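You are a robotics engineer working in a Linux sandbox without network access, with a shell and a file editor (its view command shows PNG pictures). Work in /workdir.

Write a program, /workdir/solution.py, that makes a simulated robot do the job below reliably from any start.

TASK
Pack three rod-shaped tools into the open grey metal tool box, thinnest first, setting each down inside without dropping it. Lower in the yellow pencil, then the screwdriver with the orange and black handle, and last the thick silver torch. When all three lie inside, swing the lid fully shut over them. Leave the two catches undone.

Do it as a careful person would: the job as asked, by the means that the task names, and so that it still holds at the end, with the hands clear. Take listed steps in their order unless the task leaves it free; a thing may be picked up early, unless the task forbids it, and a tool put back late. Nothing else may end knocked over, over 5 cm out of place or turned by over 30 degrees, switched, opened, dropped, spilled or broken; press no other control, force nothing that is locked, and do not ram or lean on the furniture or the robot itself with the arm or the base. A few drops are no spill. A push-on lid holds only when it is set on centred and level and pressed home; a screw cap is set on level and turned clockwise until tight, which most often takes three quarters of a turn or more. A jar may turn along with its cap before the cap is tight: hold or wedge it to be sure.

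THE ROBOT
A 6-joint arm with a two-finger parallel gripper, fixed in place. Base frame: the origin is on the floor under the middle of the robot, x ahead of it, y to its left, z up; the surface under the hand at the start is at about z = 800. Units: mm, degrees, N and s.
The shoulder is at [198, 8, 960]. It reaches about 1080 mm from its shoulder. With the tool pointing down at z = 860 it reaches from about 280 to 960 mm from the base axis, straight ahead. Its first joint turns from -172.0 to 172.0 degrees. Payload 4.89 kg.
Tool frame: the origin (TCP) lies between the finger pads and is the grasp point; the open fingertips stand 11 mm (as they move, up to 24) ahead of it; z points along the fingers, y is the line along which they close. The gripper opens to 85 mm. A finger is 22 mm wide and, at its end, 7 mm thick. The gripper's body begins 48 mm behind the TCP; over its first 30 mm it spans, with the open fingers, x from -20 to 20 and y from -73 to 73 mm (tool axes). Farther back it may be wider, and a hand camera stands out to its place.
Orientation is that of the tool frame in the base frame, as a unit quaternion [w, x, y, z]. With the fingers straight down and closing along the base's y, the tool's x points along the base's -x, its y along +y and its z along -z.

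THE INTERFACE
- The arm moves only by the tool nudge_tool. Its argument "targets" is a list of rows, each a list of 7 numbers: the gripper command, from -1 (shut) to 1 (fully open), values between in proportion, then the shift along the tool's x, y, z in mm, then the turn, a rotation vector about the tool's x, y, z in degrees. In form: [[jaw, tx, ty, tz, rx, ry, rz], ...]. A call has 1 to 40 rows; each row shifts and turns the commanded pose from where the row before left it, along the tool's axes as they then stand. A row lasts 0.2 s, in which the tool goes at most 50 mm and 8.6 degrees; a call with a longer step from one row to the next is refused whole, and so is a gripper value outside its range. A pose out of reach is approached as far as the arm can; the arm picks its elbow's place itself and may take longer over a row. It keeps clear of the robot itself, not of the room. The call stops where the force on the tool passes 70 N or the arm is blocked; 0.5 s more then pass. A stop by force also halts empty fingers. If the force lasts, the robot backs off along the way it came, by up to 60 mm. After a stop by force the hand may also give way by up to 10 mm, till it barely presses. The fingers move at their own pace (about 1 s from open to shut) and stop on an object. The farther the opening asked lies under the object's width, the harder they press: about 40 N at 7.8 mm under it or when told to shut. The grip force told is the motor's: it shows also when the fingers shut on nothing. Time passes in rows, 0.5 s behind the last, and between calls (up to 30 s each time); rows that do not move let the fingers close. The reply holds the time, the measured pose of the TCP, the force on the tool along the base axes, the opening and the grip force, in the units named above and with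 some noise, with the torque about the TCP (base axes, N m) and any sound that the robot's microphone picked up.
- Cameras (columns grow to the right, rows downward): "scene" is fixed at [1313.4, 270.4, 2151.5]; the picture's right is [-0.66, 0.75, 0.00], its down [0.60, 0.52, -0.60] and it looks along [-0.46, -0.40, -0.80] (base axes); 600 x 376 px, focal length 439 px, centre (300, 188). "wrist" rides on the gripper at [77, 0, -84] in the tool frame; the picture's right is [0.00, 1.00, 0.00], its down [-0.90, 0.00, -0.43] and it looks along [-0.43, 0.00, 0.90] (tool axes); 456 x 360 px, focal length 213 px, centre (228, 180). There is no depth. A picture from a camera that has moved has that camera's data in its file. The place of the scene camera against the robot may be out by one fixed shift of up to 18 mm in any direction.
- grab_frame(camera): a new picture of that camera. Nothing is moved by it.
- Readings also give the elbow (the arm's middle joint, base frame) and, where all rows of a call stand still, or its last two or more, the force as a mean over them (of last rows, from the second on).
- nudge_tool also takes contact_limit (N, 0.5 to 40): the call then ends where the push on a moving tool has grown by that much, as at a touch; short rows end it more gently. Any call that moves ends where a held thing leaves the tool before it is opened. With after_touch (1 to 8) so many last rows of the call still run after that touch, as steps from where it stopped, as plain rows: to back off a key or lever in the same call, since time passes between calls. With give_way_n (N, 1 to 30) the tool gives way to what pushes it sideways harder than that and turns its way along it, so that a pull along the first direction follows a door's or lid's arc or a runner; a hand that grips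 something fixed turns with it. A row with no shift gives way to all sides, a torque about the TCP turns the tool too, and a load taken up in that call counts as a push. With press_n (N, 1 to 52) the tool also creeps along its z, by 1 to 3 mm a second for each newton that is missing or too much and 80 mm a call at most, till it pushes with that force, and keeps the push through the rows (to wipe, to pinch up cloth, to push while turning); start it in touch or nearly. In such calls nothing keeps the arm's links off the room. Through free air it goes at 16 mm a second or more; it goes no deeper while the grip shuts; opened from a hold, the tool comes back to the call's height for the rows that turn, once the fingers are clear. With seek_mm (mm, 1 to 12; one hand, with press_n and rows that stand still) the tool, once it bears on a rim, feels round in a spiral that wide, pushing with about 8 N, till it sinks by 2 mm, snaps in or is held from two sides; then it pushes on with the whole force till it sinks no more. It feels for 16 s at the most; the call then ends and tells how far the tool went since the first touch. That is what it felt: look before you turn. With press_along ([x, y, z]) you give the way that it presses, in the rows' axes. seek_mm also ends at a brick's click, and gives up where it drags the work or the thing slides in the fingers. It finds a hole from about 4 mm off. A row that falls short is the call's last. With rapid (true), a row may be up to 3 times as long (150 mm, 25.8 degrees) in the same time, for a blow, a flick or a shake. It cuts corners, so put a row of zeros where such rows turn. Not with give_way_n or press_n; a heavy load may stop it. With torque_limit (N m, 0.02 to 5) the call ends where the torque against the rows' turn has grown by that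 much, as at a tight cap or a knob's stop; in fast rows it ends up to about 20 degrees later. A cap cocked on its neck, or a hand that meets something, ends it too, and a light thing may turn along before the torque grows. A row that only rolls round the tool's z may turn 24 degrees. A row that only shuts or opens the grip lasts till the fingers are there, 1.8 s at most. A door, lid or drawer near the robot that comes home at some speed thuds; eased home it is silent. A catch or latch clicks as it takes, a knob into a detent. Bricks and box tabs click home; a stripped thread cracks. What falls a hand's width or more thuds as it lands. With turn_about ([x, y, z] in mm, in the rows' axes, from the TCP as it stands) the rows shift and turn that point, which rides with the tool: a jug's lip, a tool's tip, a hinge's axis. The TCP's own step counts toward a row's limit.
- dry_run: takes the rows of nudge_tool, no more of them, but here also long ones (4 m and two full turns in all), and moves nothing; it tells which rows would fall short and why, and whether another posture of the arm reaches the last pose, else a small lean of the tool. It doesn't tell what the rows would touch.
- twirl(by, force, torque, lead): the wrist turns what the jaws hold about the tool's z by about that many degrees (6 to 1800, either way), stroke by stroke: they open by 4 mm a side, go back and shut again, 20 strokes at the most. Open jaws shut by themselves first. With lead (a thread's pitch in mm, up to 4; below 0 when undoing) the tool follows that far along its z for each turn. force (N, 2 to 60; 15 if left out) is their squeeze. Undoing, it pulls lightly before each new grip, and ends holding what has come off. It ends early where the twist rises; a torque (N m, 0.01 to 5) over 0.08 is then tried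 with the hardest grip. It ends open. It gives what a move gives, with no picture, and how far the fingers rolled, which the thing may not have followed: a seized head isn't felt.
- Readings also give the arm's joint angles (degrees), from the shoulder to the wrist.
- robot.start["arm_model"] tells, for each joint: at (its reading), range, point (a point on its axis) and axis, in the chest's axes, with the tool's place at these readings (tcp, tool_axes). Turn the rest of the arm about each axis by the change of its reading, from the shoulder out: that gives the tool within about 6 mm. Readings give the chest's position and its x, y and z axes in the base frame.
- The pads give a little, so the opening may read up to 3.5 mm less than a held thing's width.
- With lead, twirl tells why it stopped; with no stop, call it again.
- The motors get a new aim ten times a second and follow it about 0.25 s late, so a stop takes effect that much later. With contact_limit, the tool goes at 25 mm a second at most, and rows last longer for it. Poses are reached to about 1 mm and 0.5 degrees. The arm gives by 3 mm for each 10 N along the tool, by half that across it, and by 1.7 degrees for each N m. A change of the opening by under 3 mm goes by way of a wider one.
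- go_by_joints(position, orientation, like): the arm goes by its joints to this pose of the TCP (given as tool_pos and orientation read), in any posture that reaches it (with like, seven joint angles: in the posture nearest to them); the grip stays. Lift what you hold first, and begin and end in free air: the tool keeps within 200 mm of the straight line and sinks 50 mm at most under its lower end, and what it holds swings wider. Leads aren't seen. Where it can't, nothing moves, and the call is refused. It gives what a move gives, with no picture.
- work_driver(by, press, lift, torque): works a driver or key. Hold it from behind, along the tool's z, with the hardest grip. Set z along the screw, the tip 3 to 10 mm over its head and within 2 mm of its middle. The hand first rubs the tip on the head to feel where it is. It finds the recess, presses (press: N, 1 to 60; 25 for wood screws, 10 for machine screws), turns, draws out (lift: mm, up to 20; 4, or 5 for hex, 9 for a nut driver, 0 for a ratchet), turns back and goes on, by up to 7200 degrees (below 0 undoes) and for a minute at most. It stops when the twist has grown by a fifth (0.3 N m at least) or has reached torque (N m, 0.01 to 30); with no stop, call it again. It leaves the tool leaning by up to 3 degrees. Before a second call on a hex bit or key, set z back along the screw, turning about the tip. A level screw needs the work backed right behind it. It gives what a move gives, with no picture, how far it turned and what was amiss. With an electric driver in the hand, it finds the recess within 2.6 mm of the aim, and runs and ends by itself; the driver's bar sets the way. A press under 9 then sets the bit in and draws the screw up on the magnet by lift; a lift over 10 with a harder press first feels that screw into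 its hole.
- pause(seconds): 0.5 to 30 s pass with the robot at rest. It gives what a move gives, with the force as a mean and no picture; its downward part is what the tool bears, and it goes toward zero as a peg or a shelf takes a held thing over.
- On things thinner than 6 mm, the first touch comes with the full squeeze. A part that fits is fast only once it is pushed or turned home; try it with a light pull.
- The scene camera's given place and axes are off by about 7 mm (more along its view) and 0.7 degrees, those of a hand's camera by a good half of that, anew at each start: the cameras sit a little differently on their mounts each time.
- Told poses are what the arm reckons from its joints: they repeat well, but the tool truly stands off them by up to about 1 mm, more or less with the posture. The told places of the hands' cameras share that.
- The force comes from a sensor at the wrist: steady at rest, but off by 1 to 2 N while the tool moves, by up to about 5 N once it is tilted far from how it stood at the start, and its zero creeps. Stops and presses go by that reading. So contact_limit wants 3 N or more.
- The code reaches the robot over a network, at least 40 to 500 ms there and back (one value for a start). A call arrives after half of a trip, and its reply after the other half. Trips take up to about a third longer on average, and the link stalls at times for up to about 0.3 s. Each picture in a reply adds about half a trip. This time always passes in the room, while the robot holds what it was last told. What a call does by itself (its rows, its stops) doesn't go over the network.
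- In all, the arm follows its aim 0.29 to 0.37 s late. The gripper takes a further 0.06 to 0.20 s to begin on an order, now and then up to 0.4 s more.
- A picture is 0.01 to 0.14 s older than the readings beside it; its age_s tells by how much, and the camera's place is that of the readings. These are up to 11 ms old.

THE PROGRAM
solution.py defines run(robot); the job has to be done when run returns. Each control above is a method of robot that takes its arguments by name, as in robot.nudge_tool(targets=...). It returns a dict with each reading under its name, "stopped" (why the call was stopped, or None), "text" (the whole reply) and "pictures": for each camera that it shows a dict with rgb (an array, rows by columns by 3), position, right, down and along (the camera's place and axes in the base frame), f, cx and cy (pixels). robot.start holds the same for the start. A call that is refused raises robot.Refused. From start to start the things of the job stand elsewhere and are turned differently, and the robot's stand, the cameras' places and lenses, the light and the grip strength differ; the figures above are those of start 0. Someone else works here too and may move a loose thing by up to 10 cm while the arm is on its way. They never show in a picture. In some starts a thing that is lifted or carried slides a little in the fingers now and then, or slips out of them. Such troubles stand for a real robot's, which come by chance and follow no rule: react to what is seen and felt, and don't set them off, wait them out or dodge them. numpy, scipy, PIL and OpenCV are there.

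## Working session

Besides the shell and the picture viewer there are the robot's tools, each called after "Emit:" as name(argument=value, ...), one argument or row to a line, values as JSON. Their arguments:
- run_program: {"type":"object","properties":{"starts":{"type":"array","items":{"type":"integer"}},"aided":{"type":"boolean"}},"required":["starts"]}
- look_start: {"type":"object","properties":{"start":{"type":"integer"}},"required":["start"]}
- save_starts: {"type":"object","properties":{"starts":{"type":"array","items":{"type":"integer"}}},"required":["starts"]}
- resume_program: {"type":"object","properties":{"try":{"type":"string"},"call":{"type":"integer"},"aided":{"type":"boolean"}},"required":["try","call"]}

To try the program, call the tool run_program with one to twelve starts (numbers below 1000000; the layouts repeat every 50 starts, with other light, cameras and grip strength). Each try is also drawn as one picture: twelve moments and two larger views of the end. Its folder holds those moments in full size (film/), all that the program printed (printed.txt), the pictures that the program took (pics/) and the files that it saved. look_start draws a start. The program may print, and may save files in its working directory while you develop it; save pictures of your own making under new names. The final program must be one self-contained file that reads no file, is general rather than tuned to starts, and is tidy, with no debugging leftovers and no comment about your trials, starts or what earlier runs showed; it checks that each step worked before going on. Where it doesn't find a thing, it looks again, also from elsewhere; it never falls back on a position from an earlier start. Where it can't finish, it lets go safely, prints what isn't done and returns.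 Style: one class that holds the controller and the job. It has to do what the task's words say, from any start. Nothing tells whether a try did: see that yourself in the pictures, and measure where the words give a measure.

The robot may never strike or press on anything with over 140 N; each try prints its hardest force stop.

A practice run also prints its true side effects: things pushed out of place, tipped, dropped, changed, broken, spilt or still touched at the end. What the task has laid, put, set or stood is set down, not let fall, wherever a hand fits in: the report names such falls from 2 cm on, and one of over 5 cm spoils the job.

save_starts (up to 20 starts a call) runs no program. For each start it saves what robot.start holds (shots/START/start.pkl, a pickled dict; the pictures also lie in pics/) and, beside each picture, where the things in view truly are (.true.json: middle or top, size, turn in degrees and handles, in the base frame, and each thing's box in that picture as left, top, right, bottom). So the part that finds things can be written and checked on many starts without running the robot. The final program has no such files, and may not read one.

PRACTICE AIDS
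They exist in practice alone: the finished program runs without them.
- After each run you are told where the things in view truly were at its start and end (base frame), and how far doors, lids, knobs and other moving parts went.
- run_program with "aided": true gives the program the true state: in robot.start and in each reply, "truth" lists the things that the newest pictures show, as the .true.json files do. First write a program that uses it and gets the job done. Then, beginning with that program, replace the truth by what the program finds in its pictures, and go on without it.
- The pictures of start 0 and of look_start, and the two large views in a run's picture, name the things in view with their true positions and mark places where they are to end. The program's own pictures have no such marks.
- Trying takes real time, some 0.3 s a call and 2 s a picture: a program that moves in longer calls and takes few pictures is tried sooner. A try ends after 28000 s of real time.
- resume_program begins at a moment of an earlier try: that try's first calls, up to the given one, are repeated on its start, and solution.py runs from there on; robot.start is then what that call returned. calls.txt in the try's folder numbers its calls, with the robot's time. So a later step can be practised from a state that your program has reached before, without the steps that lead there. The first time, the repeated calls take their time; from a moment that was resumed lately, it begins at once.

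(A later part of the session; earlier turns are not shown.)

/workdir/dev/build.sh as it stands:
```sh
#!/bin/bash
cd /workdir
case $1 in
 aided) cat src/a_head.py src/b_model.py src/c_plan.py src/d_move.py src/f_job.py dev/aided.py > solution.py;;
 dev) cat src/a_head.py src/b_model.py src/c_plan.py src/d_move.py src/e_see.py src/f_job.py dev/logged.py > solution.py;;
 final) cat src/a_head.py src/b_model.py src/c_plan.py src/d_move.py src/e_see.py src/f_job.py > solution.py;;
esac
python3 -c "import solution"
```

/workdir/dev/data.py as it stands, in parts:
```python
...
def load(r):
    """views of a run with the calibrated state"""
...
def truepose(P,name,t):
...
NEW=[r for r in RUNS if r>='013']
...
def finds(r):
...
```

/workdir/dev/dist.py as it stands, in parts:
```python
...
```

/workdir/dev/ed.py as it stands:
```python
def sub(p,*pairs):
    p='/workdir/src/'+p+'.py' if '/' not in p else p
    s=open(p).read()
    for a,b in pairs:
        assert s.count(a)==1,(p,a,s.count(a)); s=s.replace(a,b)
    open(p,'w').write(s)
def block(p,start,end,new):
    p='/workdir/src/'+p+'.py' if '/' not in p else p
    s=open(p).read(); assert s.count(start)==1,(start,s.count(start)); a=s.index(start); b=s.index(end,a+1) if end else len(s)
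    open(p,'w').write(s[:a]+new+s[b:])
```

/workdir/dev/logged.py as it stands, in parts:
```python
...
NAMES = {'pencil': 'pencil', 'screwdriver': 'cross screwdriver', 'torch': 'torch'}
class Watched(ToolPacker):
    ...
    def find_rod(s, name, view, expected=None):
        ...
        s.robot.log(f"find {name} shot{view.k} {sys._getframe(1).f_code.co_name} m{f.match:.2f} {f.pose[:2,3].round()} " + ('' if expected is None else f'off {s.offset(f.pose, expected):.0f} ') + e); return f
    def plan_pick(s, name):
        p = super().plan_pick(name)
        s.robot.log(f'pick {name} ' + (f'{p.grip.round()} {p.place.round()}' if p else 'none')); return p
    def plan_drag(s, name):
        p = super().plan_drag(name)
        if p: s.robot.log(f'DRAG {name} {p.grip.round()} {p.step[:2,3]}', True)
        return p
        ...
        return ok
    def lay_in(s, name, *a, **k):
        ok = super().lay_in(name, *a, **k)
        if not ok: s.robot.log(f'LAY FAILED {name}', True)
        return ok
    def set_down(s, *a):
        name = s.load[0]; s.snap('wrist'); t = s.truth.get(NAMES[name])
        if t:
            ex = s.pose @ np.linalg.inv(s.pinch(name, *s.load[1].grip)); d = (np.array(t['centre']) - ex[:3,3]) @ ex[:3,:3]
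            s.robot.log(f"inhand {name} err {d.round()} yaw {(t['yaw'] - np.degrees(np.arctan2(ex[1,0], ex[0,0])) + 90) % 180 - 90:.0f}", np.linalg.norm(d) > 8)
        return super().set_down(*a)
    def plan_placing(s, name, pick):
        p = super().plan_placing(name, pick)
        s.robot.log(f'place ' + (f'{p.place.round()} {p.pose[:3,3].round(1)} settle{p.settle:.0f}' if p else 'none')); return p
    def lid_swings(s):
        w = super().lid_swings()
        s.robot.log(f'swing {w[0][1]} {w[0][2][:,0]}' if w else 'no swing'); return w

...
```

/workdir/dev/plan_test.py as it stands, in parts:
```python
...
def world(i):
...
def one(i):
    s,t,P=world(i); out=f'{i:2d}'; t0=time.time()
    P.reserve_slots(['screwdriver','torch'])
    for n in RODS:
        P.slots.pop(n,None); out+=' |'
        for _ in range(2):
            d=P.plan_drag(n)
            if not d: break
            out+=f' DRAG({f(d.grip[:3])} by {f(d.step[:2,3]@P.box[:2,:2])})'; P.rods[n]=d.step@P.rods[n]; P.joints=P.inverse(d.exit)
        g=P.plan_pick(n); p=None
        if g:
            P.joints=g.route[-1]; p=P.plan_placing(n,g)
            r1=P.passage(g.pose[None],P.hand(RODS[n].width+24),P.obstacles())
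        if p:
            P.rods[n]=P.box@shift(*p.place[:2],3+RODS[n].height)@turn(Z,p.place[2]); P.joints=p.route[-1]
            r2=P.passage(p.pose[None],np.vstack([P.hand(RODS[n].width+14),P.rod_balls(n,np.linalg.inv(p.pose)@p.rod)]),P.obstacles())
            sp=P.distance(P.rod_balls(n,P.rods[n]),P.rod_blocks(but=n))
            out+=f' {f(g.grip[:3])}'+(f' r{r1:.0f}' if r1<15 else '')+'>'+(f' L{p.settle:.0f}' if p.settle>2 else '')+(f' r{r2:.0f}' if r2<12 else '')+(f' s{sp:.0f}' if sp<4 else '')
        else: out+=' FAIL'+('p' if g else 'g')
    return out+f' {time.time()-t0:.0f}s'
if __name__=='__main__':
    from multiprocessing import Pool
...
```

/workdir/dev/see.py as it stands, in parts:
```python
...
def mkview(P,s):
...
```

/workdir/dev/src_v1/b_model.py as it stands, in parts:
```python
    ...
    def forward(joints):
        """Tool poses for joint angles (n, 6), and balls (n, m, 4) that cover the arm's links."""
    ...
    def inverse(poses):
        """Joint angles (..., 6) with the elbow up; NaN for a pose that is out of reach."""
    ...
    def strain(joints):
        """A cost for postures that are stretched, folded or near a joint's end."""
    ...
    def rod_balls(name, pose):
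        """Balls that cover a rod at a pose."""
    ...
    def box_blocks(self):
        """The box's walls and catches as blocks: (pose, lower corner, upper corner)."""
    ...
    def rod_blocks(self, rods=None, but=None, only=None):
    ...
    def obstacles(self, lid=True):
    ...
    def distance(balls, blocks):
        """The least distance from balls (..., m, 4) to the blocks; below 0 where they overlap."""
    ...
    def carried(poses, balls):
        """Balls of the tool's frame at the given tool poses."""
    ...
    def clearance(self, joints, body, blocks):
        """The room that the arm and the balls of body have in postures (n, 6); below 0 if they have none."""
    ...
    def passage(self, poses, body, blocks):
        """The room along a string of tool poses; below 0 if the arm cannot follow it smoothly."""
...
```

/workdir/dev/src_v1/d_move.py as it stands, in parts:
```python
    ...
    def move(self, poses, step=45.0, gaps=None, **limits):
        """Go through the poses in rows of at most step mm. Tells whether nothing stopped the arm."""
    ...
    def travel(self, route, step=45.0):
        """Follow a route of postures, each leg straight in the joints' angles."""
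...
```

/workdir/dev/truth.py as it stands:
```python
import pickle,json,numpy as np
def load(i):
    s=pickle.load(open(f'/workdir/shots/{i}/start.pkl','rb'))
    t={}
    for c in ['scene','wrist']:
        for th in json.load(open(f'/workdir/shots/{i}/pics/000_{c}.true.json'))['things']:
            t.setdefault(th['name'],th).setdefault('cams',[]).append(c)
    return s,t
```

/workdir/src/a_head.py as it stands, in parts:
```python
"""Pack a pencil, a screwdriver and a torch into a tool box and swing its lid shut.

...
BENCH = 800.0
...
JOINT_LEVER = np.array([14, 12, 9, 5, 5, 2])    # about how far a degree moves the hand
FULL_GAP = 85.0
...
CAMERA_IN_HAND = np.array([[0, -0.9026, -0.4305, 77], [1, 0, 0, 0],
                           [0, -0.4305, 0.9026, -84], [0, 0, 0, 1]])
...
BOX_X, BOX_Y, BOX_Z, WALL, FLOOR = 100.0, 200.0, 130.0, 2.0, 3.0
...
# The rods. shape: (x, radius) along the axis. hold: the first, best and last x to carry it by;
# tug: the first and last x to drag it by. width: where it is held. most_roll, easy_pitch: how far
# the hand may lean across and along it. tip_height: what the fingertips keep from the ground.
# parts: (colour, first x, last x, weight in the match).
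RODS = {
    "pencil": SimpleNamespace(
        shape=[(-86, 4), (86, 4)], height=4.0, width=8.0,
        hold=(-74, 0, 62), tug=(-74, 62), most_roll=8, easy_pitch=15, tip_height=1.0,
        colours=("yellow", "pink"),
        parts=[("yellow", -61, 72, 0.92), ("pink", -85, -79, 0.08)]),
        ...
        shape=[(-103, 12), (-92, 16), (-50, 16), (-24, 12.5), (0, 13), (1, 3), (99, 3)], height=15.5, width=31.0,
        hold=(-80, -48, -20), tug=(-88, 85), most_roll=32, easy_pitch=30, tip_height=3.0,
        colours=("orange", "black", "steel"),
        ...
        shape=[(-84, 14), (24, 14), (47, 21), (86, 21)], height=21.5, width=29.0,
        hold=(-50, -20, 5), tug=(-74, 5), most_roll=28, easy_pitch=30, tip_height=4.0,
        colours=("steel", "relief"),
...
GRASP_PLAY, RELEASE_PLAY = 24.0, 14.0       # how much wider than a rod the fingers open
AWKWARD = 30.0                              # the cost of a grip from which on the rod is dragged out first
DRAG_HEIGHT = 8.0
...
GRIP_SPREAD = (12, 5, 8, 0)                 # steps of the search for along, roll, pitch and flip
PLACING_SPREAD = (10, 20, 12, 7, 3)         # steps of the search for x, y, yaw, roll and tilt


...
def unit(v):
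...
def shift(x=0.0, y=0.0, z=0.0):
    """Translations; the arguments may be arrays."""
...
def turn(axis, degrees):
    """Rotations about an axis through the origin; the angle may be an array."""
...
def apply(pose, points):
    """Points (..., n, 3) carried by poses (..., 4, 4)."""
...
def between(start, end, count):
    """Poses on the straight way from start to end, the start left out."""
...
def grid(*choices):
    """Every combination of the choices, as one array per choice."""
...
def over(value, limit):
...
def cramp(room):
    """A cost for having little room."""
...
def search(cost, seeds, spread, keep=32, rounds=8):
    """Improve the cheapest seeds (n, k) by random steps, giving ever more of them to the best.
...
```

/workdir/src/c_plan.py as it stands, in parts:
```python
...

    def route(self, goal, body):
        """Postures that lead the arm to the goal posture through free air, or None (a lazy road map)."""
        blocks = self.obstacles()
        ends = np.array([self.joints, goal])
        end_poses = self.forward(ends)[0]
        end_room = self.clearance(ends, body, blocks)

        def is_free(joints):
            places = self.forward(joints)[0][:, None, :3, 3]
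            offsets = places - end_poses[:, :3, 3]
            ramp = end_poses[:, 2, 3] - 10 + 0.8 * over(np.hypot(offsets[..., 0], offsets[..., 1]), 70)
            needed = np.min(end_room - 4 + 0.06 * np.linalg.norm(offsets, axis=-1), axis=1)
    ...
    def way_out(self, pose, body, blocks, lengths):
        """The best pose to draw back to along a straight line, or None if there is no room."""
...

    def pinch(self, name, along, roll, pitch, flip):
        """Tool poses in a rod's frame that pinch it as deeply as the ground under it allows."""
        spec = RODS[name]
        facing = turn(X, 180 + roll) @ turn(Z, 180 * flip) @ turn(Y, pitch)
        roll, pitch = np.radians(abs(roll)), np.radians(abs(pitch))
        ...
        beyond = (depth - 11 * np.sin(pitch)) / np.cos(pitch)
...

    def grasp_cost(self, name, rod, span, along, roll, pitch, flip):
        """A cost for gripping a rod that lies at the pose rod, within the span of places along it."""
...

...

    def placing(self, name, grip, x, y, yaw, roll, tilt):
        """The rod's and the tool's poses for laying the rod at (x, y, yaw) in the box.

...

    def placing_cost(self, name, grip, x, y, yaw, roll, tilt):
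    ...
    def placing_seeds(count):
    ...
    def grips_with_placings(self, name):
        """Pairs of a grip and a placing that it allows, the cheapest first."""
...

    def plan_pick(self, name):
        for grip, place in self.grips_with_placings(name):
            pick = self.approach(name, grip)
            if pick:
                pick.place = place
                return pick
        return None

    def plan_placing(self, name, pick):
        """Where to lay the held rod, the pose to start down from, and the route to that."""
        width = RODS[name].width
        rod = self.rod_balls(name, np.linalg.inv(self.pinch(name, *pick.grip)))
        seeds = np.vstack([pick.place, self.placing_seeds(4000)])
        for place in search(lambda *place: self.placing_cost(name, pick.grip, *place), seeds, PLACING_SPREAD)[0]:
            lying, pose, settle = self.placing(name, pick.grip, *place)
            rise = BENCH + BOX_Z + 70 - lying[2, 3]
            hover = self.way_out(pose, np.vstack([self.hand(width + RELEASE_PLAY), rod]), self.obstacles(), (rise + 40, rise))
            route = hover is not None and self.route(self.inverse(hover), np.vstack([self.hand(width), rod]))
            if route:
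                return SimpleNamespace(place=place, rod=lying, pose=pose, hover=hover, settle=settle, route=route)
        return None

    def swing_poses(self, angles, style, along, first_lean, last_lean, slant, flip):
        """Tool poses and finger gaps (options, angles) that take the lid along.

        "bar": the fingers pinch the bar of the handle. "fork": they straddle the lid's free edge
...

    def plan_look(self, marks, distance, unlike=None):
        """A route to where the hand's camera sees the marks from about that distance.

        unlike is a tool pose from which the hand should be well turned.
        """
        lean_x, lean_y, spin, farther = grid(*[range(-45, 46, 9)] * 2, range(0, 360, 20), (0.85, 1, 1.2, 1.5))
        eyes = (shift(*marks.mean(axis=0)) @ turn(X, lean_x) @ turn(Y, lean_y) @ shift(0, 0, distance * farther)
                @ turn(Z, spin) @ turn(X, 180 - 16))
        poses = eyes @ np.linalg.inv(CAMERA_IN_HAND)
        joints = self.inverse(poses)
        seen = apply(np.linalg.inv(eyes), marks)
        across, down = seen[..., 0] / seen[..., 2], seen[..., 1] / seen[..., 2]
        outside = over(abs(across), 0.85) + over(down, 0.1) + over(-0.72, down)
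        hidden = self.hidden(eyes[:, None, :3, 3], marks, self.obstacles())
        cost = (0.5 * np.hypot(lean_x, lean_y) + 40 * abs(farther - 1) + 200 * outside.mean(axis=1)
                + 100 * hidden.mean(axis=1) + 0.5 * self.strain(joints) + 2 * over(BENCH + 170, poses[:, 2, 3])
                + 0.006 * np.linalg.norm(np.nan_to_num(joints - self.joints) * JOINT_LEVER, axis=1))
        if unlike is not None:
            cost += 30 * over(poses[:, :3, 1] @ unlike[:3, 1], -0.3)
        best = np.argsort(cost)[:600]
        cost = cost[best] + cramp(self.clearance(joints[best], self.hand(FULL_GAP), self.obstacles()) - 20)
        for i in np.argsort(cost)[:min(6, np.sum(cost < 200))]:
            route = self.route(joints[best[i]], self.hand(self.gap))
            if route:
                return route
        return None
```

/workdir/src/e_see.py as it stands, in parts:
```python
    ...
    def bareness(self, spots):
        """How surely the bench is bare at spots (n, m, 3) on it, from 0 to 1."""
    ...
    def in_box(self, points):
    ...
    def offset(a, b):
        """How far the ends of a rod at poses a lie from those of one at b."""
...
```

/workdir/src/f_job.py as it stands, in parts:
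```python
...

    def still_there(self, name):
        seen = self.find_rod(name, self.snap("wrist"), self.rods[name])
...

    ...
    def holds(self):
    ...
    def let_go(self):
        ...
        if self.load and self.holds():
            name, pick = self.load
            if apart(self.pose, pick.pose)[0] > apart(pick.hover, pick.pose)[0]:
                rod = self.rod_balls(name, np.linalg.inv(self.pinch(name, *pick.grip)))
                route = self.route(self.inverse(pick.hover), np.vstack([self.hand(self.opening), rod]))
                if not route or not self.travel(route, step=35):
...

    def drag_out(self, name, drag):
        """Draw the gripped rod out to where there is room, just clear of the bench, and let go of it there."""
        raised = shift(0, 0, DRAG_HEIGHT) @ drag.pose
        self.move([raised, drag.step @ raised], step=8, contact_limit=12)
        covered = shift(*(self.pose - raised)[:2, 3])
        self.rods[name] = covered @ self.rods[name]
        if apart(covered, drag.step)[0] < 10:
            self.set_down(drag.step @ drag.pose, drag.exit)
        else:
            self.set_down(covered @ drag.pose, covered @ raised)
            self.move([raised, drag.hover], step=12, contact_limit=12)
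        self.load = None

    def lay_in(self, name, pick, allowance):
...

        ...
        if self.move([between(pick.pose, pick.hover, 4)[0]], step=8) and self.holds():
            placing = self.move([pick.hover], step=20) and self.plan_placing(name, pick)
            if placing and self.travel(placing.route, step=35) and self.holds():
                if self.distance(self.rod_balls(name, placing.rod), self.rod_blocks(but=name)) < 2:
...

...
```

View /workdir/dev/v.png

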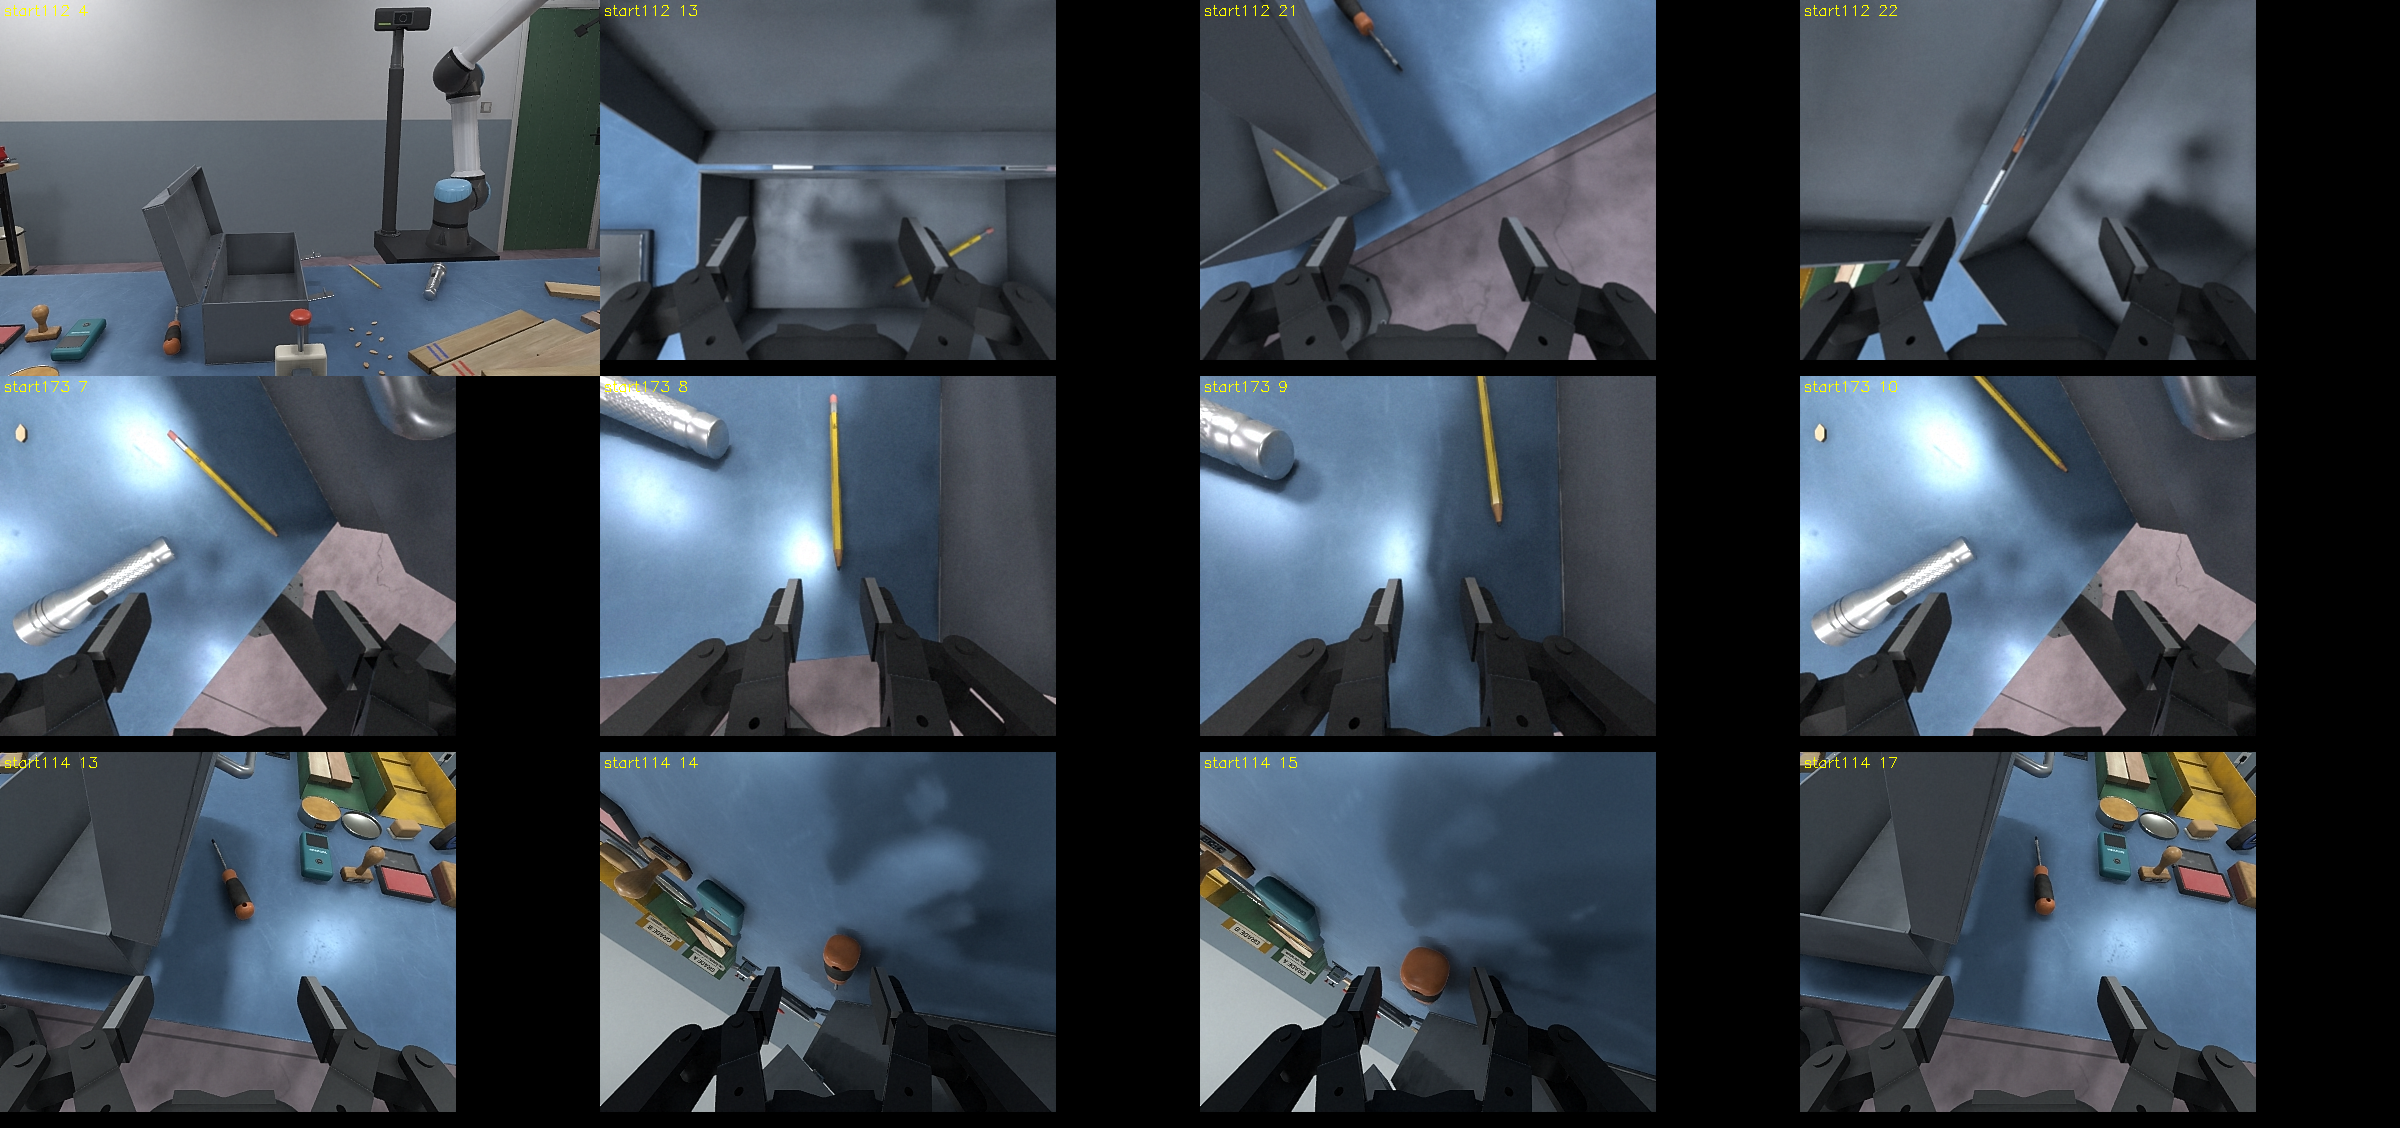

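```bash
cd /workdir/dev; cp -r ../src src_v2; cat > near_eval.py <<'E'
from data import *
from multiprocessing import Pool
def job(r):
    F=finds(r); out=[]; D=load(r)
    for name,k,who in F:
        if who!='still_there': continue
        _,s,P=D[k]; t=s['truth'].get(NAMES[name])
        if not t: continue
        T=truepose(P,name,t); old=s['rods'][name]
        if P.offset(old,T)>20: continue
        f=P.find_rod(name,mkview(P,s),old)
        g=np.array([{'pencil':0,'screwdriver':-48,'torch':-20}[name],0,0,1.])
        def e(p):
            d=np.linalg.inv(T)@p; return np.r_[(d@g-g)[:2],np.degrees(np.arctan2(d[1,0],d[0,0]))]
        first=F[F.index((name,k,who))-1][2]!='still_there'
        out.append((name,first,r[4:],k,f.match,P.offset(f.pose,old),e(old),e(f.pose)))
    return out
if __name__=='__main__':
    R=sum(Pool(2).map(job,NEW,1),[]); pickle.dump(R,open('near.pkl','wb'))
    for n in NAMES:
      for first in (1,0):
        A=[x for x in R if x[0]==n and x[1]==first and x[4]>0.55 and x[5]<14]; N=len([x for x in R if x[0]==n and x[1]==first])
        o=np.array([x[6] for x in A]); w=np.array([x[7] for x in A])
        print(n,'near' if first else 'down',len(A),'/',N,'old mean',o.mean(0).round(1),'sd',o.std(0).round(1),'max',abs(o).max(0).round(1),'| new mean',w.mean(0).round(1),'sd',w.std(0).round(1),'max',abs(w).max(0).round(1))
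E
OMP_NUM_THREADS=1 python3 near_eval.py
```

```text
pencil near 27 / 27 old mean [ 1.3 -0.4 -0. ] sd [1.9 0.9 0.3] max [8.5 1.9 0.6] | new mean [ 1.4 -0.2  0. ] sd [1.6 0.7 0.3] max [6.8 1.6 0.6]
pencil down 22 / 25 old mean [ 1.3 -0.4  0. ] sd [2.  1.  0.3] max [8.5 1.9 0.6] | new mean [ 1.5 -0.1  0.1] sd [2.2 0.7 0.3] max [9.  1.5 0.6]
screwdriver near 19 / 25 old mean [ 0.1  0.3 -0.1] sd [2.3 0.6 0.5] max [7.6 1.4 1.3] | new mean [-0.8  0.1 -0.2] sd [2.8 0.7 0.5] max [6.9 2.  0.8]
screwdriver down 12 / 22 old mean [-0.6  0.3 -0.1] sd [2.5 0.7 0.5] max [7.6 1.4 1.1] | new mean [-1.   0.3 -0.4] sd [2.9 0.8 0.5] max [6.9 2.1 1.6]
torch near 15 / 20 old mean [-1.8 -1.1  0.7] sd [2.1 1.3 1.3] max [7.5 3.6 3.8] | new mean [-0.6 -0.9  0.7] sd [3.  2.  1.2] max [8.7 4.3 3.1]/workdir/dev/near_eval.py:24: RuntimeWarning: Mean of empty slice.
  print(n,'near' if first else 'down',len(A),'/',N,'old mean',o.mean(0).round(1),'sd',o.std(0).round(1),'max',abs(o).max(0).round(1),'| new mean',w.mean(0).round(1),'sd',w.std(0).round(1),'max',abs(w).max(0).round(1))
numpy/_core/_methods.py:144: RuntimeWarning: invalid value encountered in scalar divide
  ret = ret.dtype.type(ret / rcount)
numpy/_core/_methods.py:222: RuntimeWarning: Degrees of freedom <= 0 for slice
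  ret = _var(a, axis=axis, dtype=dtype, out=out, ddof=ddof,
numpy/_core/_methods.py:180: RuntimeWarning: invalid value encountered in divide
  arrmean = um.true_divide(arrmean, div, out=arrmean,
numpy/_core/_methods.py:214: RuntimeWarning: invalid value encountered in scalar divide
  ret = ret.dtype.type(ret / rcount)
Traceback (most recent call last):
  File "/workdir/dev/near_eval.py", line 24, in <module>
    print(n,'near' if first else 'down',len(A),'/',N,'old mean',o.mean(0).round(1),'sd',o.std(0).round(1),'max',abs(o).max(0).round(1),'| new mean',w.mean(0).round(1),'sd',w.std(0).round(1),'max',abs(w).max(0).round(1))
                                                                                                                ~~~~~~~~~~^^^
ValueError: zero-size array to reduction operation maximum which has no identity
```

```bash
cd /workdir/dev; cat > e1.py <<'E'
from ed import *
sub('a_head',
("""# tug: the first and last x to drag it by. width: where it is held. most_roll, easy_pitch: how far
# the hand may lean across and along it. tip_height: what the fingertips keep from the ground.
# parts: (colour, first x, last x, weight in the match).""",
"""# tug: the first and last x to drag it by. width: where it is held. most_roll, easy_pitch: how far
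# the hand may lean across and along it. most_skew: how far the closing fingers may swivel it.
# tip_height: what the fingertips keep from the ground. parts: (colour, first x, last x, weight in the match)."""),
("hold=(-74, 0, 62), tug=(-74, 62), most_roll=8, easy_pitch=15, tip_height=1.0,","hold=(-70, 0, 58), tug=(-72, 62), most_roll=5, easy_pitch=15, most_skew=35, tip_height=1.0,"),
("hold=(-80, -48, -20), tug=(-88, 85), most_roll=32, easy_pitch=30, tip_height=3.0,","hold=(-72, -48, -20), tug=(-78, 85), most_roll=32, easy_pitch=30, most_skew=15, tip_height=3.0,"),
("hold=(-50, -20, 5), tug=(-74, 5), most_roll=28, easy_pitch=30, tip_height=4.0,","hold=(-50, -20, 5), tug=(-70, 5), most_roll=28, easy_pitch=30, most_skew=15, tip_height=4.0,"),
("PLACING_SPREAD = (10, 20, 12, 7, 3)         # steps of the search for x, y, yaw, roll and tilt\n",
 "PLACING_SPREAD = (10, 20, 12, 7, 3)         # for x, y, yaw, roll and tilt\nLOOK_SPREAD = (7, 7, 15, 0.1, 4, 4)         # for two leans, spin, distance and two aims\n"),
)
sub('c_plan',
('''    def route(self, goal, body):
        """Postures that lead the arm to the goal posture through free air, or None (a lazy road map)."""
        blocks = self.obstacles()
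        ends = np.array([self.joints, goal])''',
'''    def route(self, goal, body, start=None):
        """Postures that lead the arm to the goal posture through free air, or None (a lazy road map)."""
        blocks = self.obstacles()
        ends = np.array([self.joints if start is None else start, goal])'''),
('''    def pinch(self, name, along, roll, pitch, flip):''','''    def pinch(self, name, along, roll, pitch, flip, skew=0):'''),
("facing = turn(X, 180 + roll) @","facing = turn(Z, skew) @ turn(X, 180 + roll) @"),
)
block('c_plan','    def grasp_cost(','    def placing(self','''    def grasp_cost(self, name, rod, span, along, roll, pitch, flip, skew=0):
        """A cost for gripping a rod that lies at the pose rod, within the span of places along it.

        A pitch below 0 lowers the hand's camera, which then sees less of the rod.
        """
        spec = RODS[name]
        joints = self.inverse(rod @ self.pinch(name, along, roll, pitch, flip, skew))
        room = self.clearance(joints, self.hand(spec.width + GRASP_PLAY), self.obstacles() + self.rod_blocks(but=name))
        beyond = (over(span[0], along) + over(along, span[-1]) + over(abs(roll), spec.most_roll)
                  + over(abs(pitch), 65) + over(abs(skew), spec.most_skew))
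        leaning = (abs(roll) * (0.3 + 8 / spec.most_roll) + abs(skew) * 15 / spec.most_skew + 0.3 * abs(pitch)
                   + over(abs(pitch), spec.easy_pitch) + 5 * over(abs(pitch), spec.easy_pitch + 17) + 0.6 * over(-pitch, 15))
        return 0.15 * abs(along - spec.hold[1]) + leaning + 50 * beyond + self.strain(joints) + cramp(room)

    def approach(self, name, grip):
        """A grip's tool pose, the rod's balls in the hand, the pose to come in from and the route to that, or None."""
        pose, hand = self.rods[name] @ self.pinch(name, *grip), self.hand(RODS[name].width + GRASP_PLAY)
        load = self.rod_balls(name, np.linalg.inv(self.pinch(name, *grip[:4])))
        hover = self.way_out(pose, np.vstack([hand, load]), self.obstacles() + self.rod_blocks(but=name), (130, 90))
        route = hover is not None and self.route(self.inverse(hover), hand)
        return SimpleNamespace(grip=grip, pose=pose, load=load, hover=hover, route=route) if route else None

    def better_places(self, name):
        """For a rod that lies awkwardly: level shifts that bring it to bare bench with more room, the best first."""
        spec, rod = RODS[name], self.rods[name]
        plain = grid(spec.hold, np.array((-0.7, 0, 0.7)) * spec.most_roll, range(-30, 31, 15), (0, 1))

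        def awkwardness(pose):
            return self.grasp_cost(name, pose, spec.hold, *plain).min()

        now = min(awkwardness(rod), 150)
        if now < AWKWARD:
            return []
        shifts = shift(*grid(*[range(-280, 281, 35)] * 2))
        footprint = grid(np.linspace(-100, 100, 9), (-30, 0, 30), (-spec.height,)).T
        swept = np.stack([apply(between(rod, step @ rod, 6), footprint) for step in shifts])
        clutter = 1 - self.bareness(swept.reshape(len(shifts), -1, 3)).reshape(swept.shape[:3])
        costs = (0.04 * np.linalg.norm(shifts[:, :3, 3], axis=1) + 100 * clutter[:, -1].mean(axis=1)
                 + 40 * clutter.mean(axis=(1, 2)))
        costs += [awkwardness(step @ rod) if cost < now else 0 for step, cost in zip(shifts, costs)]
        return list(shifts[np.argsort(costs)[:np.sum(costs < now - 8)]])

    def plan_drag(self, name):
        """A grip and a shift that draw a rod to a better place, or None."""
        spec, rod, steps = RODS[name], self.rods[name], self.better_places(name)
        if not steps:
            return None
        hand, blocks = self.hand(spec.width + GRASP_PLAY), self.obstacles() + self.rod_blocks(but=name)

        def cost(*grip):
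            swivelled = rod @ shift(grip[0]) @ turn(Z, grip[4]) @ shift(-grip[0])
            room = self.distance(self.carried(swivelled, self.rod_balls(name, np.eye(4))), blocks)
            return self.grasp_cost(name, rod, spec.tug, *grip) + 20 * over(6, room)

        seeds = grid(np.linspace(*spec.tug, 6), np.linspace(-1, 1, 5) * spec.most_roll, range(-60, 61, 10), (0, 1),
                     np.linspace(-1, 1, 7) * spec.most_skew).T
        for grip in search(cost, seeds, (*GRIP_SPREAD, 6), 16, 12)[0]:
            drag = self.approach(name, grip)
            for step in steps if drag else []:
                if self.passage(between(drag.pose, step @ drag.pose, 16), np.vstack([hand, drag.load]), blocks) > 3:
                    drag.step, drag.exit = step, self.way_out(step @ drag.pose, hand, blocks, (130, 90))
                    if drag.exit is not None:
                        return drag
        return None

''')
block('c_plan','    def plan_pick(','    def swing_poses','''    def plan_pick(self, name):
        """A grip that the arm can come to and that lets it lay the rod in the box, or None."""
        picks = ((self.approach(name, grip), place) for grip, place in self.grips_with_placings(name))
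        for pick, place in itertools.islice((pair for pair in picks if pair[0]), 12):
            pick.placing = self.plan_placing(name, pick, place)
            if pick.placing:
                return pick
        return None

    def plan_placing(self, name, pick, likely):
        """Where to lay the rod from that pick, the pose to start down from, and the route to that."""
        width = RODS[name].width
        seeds = np.vstack([likely, self.placing_seeds(4000)])
        places, costs = search(lambda *place: self.placing_cost(name, pick.grip, *place), seeds, PLACING_SPREAD)
        for place in places[costs < costs[0] + 100]:
            lying, pose, settle = self.placing(name, pick.grip, *place)
            rise = BENCH + BOX_Z + 70 - lying[2, 3]
            hover = self.way_out(pose, np.vstack([self.hand(width + RELEASE_PLAY), pick.load]), self.obstacles(), (rise + 40, rise))
            if hover is not None and self.in_box(lying[:3, 3]):
                route = self.route(self.inverse(hover), np.vstack([self.hand(width), pick.load]), self.inverse(pick.hover))
                if route:
                    return SimpleNamespace(place=place, rod=lying, pose=pose, hover=hover, settle=settle, route=route)
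        return None

''')
block('c_plan','    def plan_look(',None,'''    def plan_look(self, marks, distance, unlike=None):
        """A route to where the hand's camera sees the marks from about that distance, or None.

        unlike is a tool pose from which the hand should be well turned.
        """
        def camera(lean_x, lean_y, spin, farther, aim_up, aim_aside):
            eyes = shift(*marks.mean(axis=0)) @ turn(X, lean_x) @ turn(Y, lean_y) @ shift(0, 0, distance * farther)
            return eyes @ turn(Z, spin) @ turn(X, 164 - aim_up) @ turn(Y, aim_aside)

        def cost(lean_x, lean_y, spin, farther, *aim):
            eyes = camera(lean_x, lean_y, spin, farther, *aim)
            poses = eyes @ np.linalg.inv(CAMERA_IN_HAND)
            joints = self.inverse(poses)
            seen = apply(np.linalg.inv(eyes), marks)
            across, down = seen[..., 0] / seen[..., 2], seen[..., 1] / seen[..., 2]
            outside = over(abs(across), 0.85) + over(down, 0.1) + over(-0.72, down)
            hidden = self.hidden(eyes[:, None, :3, 3], marks, self.obstacles())
            sight = (0.5 * np.hypot(lean_x, lean_y) + 0.5 * np.hypot(*aim) + 40 * abs(farther - 1) + 300 * over(0.85, farther)
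                     + 200 * outside.mean(axis=1) + 200 * hidden.mean(axis=1))
            if unlike is not None:
                sight += 30 * over(poses[:, :3, 1] @ unlike[:3, 1], -0.3)
            room = self.clearance(joints, self.hand(FULL_GAP), self.obstacles())
            way = np.linalg.norm(np.nan_to_num(joints - self.joints) * JOINT_LEVER, axis=1)
            return sight + cramp(room - 15) + 0.5 * self.strain(joints) + 2 * over(BENCH + 170, poses[:, 2, 3]) + 0.006 * way

        seeds = np.random.default_rng(3).uniform((-65, -65, 0, 0.85, -8, -15), (65, 65, 360, 1.7, 8, 15), (5000, 6))
        looks, costs = search(cost, seeds, LOOK_SPREAD, 24)
        for look in looks[costs < 250][:8]:
            route = self.route(self.inverse(camera(*look) @ np.linalg.inv(CAMERA_IN_HAND)), self.hand(self.gap))
            if route:
                return route
        return None

''')
sub('f_job',
('''                rod = self.rod_balls(name, np.linalg.inv(self.pinch(name, *pick.grip)))
                route = self.route(self.inverse(pick.hover), np.vstack([self.hand(self.opening), rod]))''',
'''                route = self.route(self.inverse(pick.hover), np.vstack([self.hand(self.opening), pick.load]))'''),
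("            name, pick = self.load\n","            pick = self.load[1]\n"),
('''            placing = self.move([pick.hover], step=20) and self.plan_placing(name, pick)
            if placing and self.travel(placing.route, step=35) and self.holds():''',
'''            placing = pick.placing
            if self.move([pick.hover], step=20) and self.holds() and self.travel(placing.route, step=35) and self.holds():'''),
)
sub('/workdir/dev/logged.py',
("(f'{p.grip.round()} {p.place.round()}' if p else 'none')); return p","(f'{p.grip.round()} {p.placing.place.round()} {p.placing.pose[:3,3].round()} settle{p.placing.settle:.0f}' if p else 'none')); return p"),
("*s.load[1].grip))","*s.load[1].grip[:4]))"),
)
block('/workdir/dev/logged.py','    def plan_placing','    def lid_swings','')
sub('/workdir/dev/plan_test.py',("p=P.plan_placing(n,g)","p=g.placing"),("f(d.grip[:3])","f(d.grip)"))
E
python3 e1.py && ./build.sh dev && OMP_NUM_THREADS=1 timeout 570 python3 plan_test.py
```

```text
 0 | -1,0,0> | -47,0,0> | -19,0,0> 18s
 1 | 0,0,7> | -48,0,0> | -19,0,0> 20s
 2 | 0,0,8> | -48,0,0> | -20,0,1> 21s
 3 | -1,0,21> | -72,19,-8> L2 r8 | -18,25,25> s2 18s
 4 | 0,0,-12> | -20,0,-18> | -20,0,0> 19s
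 5 | DRAG(61,4,31,1,-7 by 52,114) -1,0,14> | -47,0,5> | -19,0,0> 24s
 6 | 22,0,0> | -48,0,0> | -19,0,0> 22s
 7 | 6,0,14> | -51,-7,9> | -19,0,0> 21s
 8 | 56,2,32> L26 r5 | -71,-22,1> L22 r5 s-8 | -49,27,17> L23 r5 s-14 19s
 9 | 12,0,12> | -47,0,13> | -19,0,0> 17s
10 | -10,0,5> | -47,0,0> | -19,0,0> 22s
11 | -61,0,15> L3 r10 | -45,6,24> | -18,0,22> 18s
12 | -8,0,2> | DRAG(85,31,-51,0,14 by 34,-245) -40,0,30> | -19,0,0> 25s
13 | -8,0,12> | -52,1,-7> | -19,0,0> 21s
14 | 0,0,0> | DRAG(-78,-30,-40,1,0 by 34,-105) -71,-22,-16> | -20,0,0> 22s
15 | DRAG(61,0,20,1,0 by 49,99) 4,0,11> | -47,0,3> | -19,0,0> 23s
16 | 0,0,5> | -59,0,0> | -19,0,0> 18s
17 | 0,0,0> | -48,23,0> | -20,0,0> 18s
18 | 1,0,14> | -48,0,0> | -20,0,0> 25s
19 | -3,0,1> | -48,0,0> | -19,0,1> 24s
20 | -67,0,13> L15 r5 | -20,-30,-22> L6 r5 | -24,19,23> r7 19s
21 | -56,-4,14> | -48,0,11> | -20,0,0> 21s
22 | 0,0,10> | -54,0,0> | -20,0,0> 22s
23 | DRAG(2,1,-19,0,-34 by 94,58) FAILg | -21,0,-27> | FAILg 26s
24 | -4,0,1> | -55,0,0> | -19,0,0> 18s
25 | 0,0,9> | -48,0,0> | -20,0,0> 17s
26 | 0,0,15> | -27,0,-16> | -19,0,0> 19s
27 | 0,0,0> | -45,0,8> | -48,0,29> 24s
28 | -2,0,9> | -48,1,0> | -5,0,-14> 21s
29 | -60,0,0> | -46,1,-16> | -20,0,0> 19s
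30 | 0,0,21> | -48,0,0> | -19,0,0> 24s
31 | 1,0,12> | -48,0,24> | -18,0,8> 21s
32 | 0,0,3> | -47,0,0> | -20,0,0> 22s
33 | 9,0,13> | -47,0,18> | -19,0,0> 20s
34 | -33,0,2> | -48,0,0> | -19,0,0> 17s
35 | 15,0,0> | -47,0,0> | -19,0,0> 18s
36 | 1,0,7> | -47,0,0> | -19,0,0> 17s
37 | 0,0,-2> | -46,-25,13> | -20,0,0> 16s
38 | -69,0,3> L15 r11 | -69,-24,6> L13 r8 | -47,20,-4> L9 r8 s-0 18s
39 | 25,0,5> | -48,0,9> | -20,0,0> 20s
40 | 50,0,11> | -47,0,0> | -19,0,0> 24s
41 | -19,0,13> | -47,0,0> | -19,0,0> 21s
42 | 1,0,10> | -45,-1,7> | -20,0,9> 22s
43 | DRAG(-7,2,-15,0,-33 by 70,35) 0,0,9> | -48,0,0> | -20,0,-6> 23s
44 | -4,0,0> | -47,0,0> | -19,0,0> 18s
45 | -3,0,1> | -48,0,0> | -19,0,0> 17s
46 | 8,0,5> | -47,-3,0> | -19,0,0> 19s
47 | 7,0,9> | -47,0,0> | -13,0,0> 20s
48 | -65,0,17> | -47,0,-3> | -20,0,0> 22s
49 | -69,0,-8> L20 r5 | -62,31,17> L14 r8 | -26,-27,28> L6 r6 19s
```

```bash
cd /workdir/dev; cat > e2.py <<'E'
from ed import *
sub('c_plan',
('''            for step in steps if drag else []:
                if self.passage(between(drag.pose, step @ drag.pose, 16), np.vstack([hand, drag.load]), blocks) > 3:
                    drag.step, drag.exit = step, self.way_out(step @ drag.pose, hand, blocks, (130, 90))
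''','''            for step in steps if drag else []:
                drag.goal = step @ rod @ self.pinch(name, *grip[:4])
                if self.passage(between(drag.pose, drag.goal, 16), np.vstack([hand, drag.load]), blocks) > 3:
                    drag.exit = self.way_out(drag.goal, hand, blocks, (130, 90))
'''),
('"""A grip and a shift that draw a rod to a better place, or None."""','"""A grip on a rod and a goal for the hand that brings the rod to a better place, or None."""'))
block('f_job','    def drag_out(','    def lay_in(','''    def drag_out(self, name, drag):
        """Draw the gripped rod out to where there is room, just clear of the bench, and let go of it there."""
        lift = shift(0, 0, DRAG_HEIGHT)
        arrived = self.move([lift @ drag.pose, lift @ drag.goal], step=8, contact_limit=12)
        low = drag.goal if arrived else shift(0, 0, drag.pose[2, 3] - self.pose[2, 3]) @ self.pose
        self.rods[name] = low @ np.linalg.inv(self.pinch(name, *drag.grip[:4]))
        if self.holds():
            self.set_down(low, drag.exit if arrived else lift @ low)
        if not arrived:
            self.move([lift @ drag.pose, drag.hover], step=12, contact_limit=12)
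        self.load = None

''')
sub('/workdir/dev/logged.py',("{p.step[:2,3]}","{(p.goal-p.pose)[:2,3].round()}"))
sub('/workdir/dev/plan_test.py',("f(d.step[:2,3]@P.box[:2,:2])","f((d.goal-d.pose)[:2,3]@P.box[:2,:2])"),("P.rods[n]=d.step@P.rods[n]","P.rods[n]=d.goal@np.linalg.inv(P.pinch(n,*d.grip[:4]))"))
E
python3 e2.py && ./build.sh dev && OMP_NUM_THREADS=1 python3 plan_test.py 23 43 5 12 14 15; python3 dist.py | tail -30; cat > where.py <<'E'
from plan_test import *
for i in range(50):
    s,t,P=world(i); o=[]
    for n in RODS:
        d=np.linalg.inv(P.box)@P.rods[n]; r=np.hypot(*P.rods[n][:2,3])
        gap=P.distance(P.rod_balls(n,P.rods[n]),P.box_blocks()[:4])
        if gap<130 and d[0,3]>0 or r>930 or r<380: o.append(f'{n[:3]} ({d[0,3]:.0f},{d[1,3]:.0f},{np.degrees(np.arctan2(d[1,0],d[0,0])):.0f}) gap{gap:.0f} r{r:.0f}')
    if o: print(i,f'box r{np.hypot(*P.box[:2,3]):.0f}',*o)
E
python3 where.py
```

```text
23 | DRAG(2,1,-19,0,-34 by 55,51) 1,1,-7> | -29,0,-29> | -20,0,-14> 24s
43 | DRAG(-7,2,-15,0,-33 by 66,0) 0,0,16> | -47,0,0> | -18,0,-6> 22s
 5 | DRAG(61,4,31,1,-7 by 49,115) -1,0,14> | -47,0,5> | -19,0,0> 25s
12 | -8,0,2> | DRAG(85,31,-51,0,14 by 97,-209) -20,23,30> | -20,0,0> 19s
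14 | 0,0,0> | DRAG(-78,-30,-40,1,0 by 34,-105) -71,-22,-16> | -20,0,0> 21s
15 | DRAG(61,0,20,1,0 by 49,99) 4,0,11> | -47,0,3> | -19,0,0> 21s
013_start5 torch shots 8 9 moved [25. 60. -1.] turn 7 tcp dist [184, 156] still_there/snap pencil
014_start100 cross screwdriver shots 14 15 moved [ 55. -13.   0.] turn -3 tcp dist [148, 185] view_from/snap screwdriver
014_start100 tool box shots 26 27 moved [ 3. -4.  0.] turn 1 tcp dist [415, 404] view_from/snap None
014_start107 cross screwdriver shots 14 15 moved [58. 51.  0.] turn -6 tcp dist [154, 46] still_there/snap screwdriver
014_start123 pencil shots 9 10 moved [-47.  17.   0.] turn -2 tcp dist [90, 470] view_from/snap pencil
015_start105 pencil shots 9 10 moved [-107.  -70.    7.] turn 1 tcp dist [81, 204] set_down/snap pencil
015_start105 pencil shots 12 13 moved [ 50. -28.   0.] turn -1 tcp dist [71, 23] still_there/snap pencil
015_start105 pencil shots 18 19 moved [-35.  35.   7.] turn 0 tcp dist [185, 63] set_down/snap pencil
015_start114 cross screwdriver shots 16 17 moved [ 16. -27.   0.] turn -17 tcp dist [321, 321] view_from/snap screwdriver
015_start114 cross screwdriver shots 19 20 moved [  2. -44.   0.] turn -29 tcp dist [321, 602] view_from/snap screwdriver
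015_start173 pencil shots 8 9 moved [ 64. -50.   0.] turn 1 tcp dist [135, 88] still_there/snap pencil
2 box r709 pen (253,110,-55) gap97 r458
3 box r751 tor (24,-593,136) gap320 r989
4 box r770 scr (546,-105,-151) gap355 r991
5 box r759 pen (205,-76,88) gap95 r724 scr (-360,141,162) gap154 r944
6 box r632 scr (214,-319,116) gap72 r565
8 box r731 pen (113,-373,-29) gap128 r636 scr (103,366,67) gap63 r806
9 box r914 scr (-24,-459,101) gap160 r940
11 box r647 pen (187,-335,145) gap84 r621 scr (373,263,-127) gap207 r320 tor (77,-696,100) gap401 r966
12 box r791 scr (185,69,-81) gap53 r984
13 box r902 scr (554,-272,9) gap352 r1036
14 box r791 scr (192,15,116) gap43 r963
17 box r855 scr (-20,-455,-139) gap176 r1045
20 box r647 scr (-82,410,-50) gap132 r945
21 box r721 pen (203,39,-101) gap80 r593
22 box r810 scr (-403,233,97) gap277 r934
23 box r766 pen (198,61,100) gap76 r673 scr (-477,-10,48) gap310 r1019
26 box r905 scr (479,-160,-145) gap293 r999
27 box r614 tor (251,-11,169) gap53 r587
28 box r801 tor (751,-201,103) gap610 r1013
29 box r796 scr (261,-199,-24) gap55 r783
31 box r856 scr (437,-67,-76) gap296 r991
33 box r826 scr (385,-8,-167) gap184 r979
37 box r946 scr (-208,-413,64) gap138 r1034
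39 box r870 scr (439,-118,-4) gap225 r1009
43 box r721 pen (231,122,118) gap85 r619
45 box r926 scr (-295,-357,-53) gap237 r930
46 box r804 scr (246,-205,-172) gap47 r789
49 box r697 pen (236,-144,87) gap126 r487 scr (172,354,100) gap90 r624
```

```bash
cd /workdir/dev; cat > moved_test.py <<'E'
from plan_test import *
def cases():
    out=[]
    for i in range(50):
        s,t,P=world(i)
        for n in RODS:
            d=np.linalg.inv(P.box)@P.rods[n]; r=np.hypot(*P.rods[n][:2,3])
            gap=P.distance(P.rod_balls(n,P.rods[n]),P.box_blocks())
            if gap<100 or r>960 or r<380:
                for a in range(0,360,60):
                    new=P.box@shift(70*np.cos(np.radians(a)),70*np.sin(np.radians(a)))@d
                    if P.distance(P.rod_balls(n,new),P.box_blocks()+P.rod_blocks(but=n))>8: out.append((i,n,a))
    return out
def job(c):
    i,n,a=c; s,t,P=world(i)
    P.rods[n]=P.box@shift(70*np.cos(np.radians(a)),70*np.sin(np.radians(a)))@np.linalg.inv(P.box)@P.rods[n]
    d=np.linalg.inv(P.box)@P.rods[n]
    out=f'{i} {n[:3]} {a} ({d[0,3]:.0f},{d[1,3]:.0f},{np.degrees(np.arctan2(d[1,0],d[0,0])):.0f}) r{np.hypot(*P.rods[n][:2,3]):.0f} gap{P.distance(P.rod_balls(n,P.rods[n]),P.box_blocks()):.0f}'
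    for m in RODS:
        if m==n: break
        P.rods.pop(m)
    marks=apply(P.rods[n],np.array([(-95,0,0),(-45,0,0),(0,30,0),(0,-30,0),(45,0,0),(95,0,0)]))
    r=P.plan_look(marks,270)
    if not r: out+=' NOLOOK'
    else:
        eye=(P.forward(r[-1][None])[0][0]@CAMERA_IN_HAND)[:3,3]; h=P.hidden(eye,marks,P.obstacles()).sum(); v=eye-marks.mean(0)
        lean=np.degrees(np.arccos(unit(v)[2]))
        if h or lean>45: out+=f' look(h{h} d{np.linalg.norm(v):.0f} lean{lean:.0f})'
        P.joints=r[-1]
    for _ in range(3):
        d=P.plan_drag(n)
        if not d: break
        out+=f' DRAG({f(d.grip)})'; P.rods[n]=d.goal@np.linalg.inv(P.pinch(n,*d.grip[:4])); P.joints=P.inverse(d.exit)
    g=P.plan_pick(n)
    if g: out+=f' {f(g.grip[:3])}'+(f' L{g.placing.settle:.0f}' if g.placing.settle>2 else '')
    else: out+=' FAIL'
    return out
if __name__=='__main__':
    from multiprocessing import Pool
    C=cases(); 
    if len(sys.argv)>1: C=[c for c in C if str(c[0]) in sys.argv[1:]]
    print(len(C),flush=True)
    for o in Pool(2).imap(job,C): print(o,flush=True)
E
OMP_NUM_THREADS=1 nohup python3 moved_test.py > moved.txt 2>&1 &
sleep 560; wc -l moved.txt; head -1 moved.txt
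```

```text
234 moved.txt
233
```

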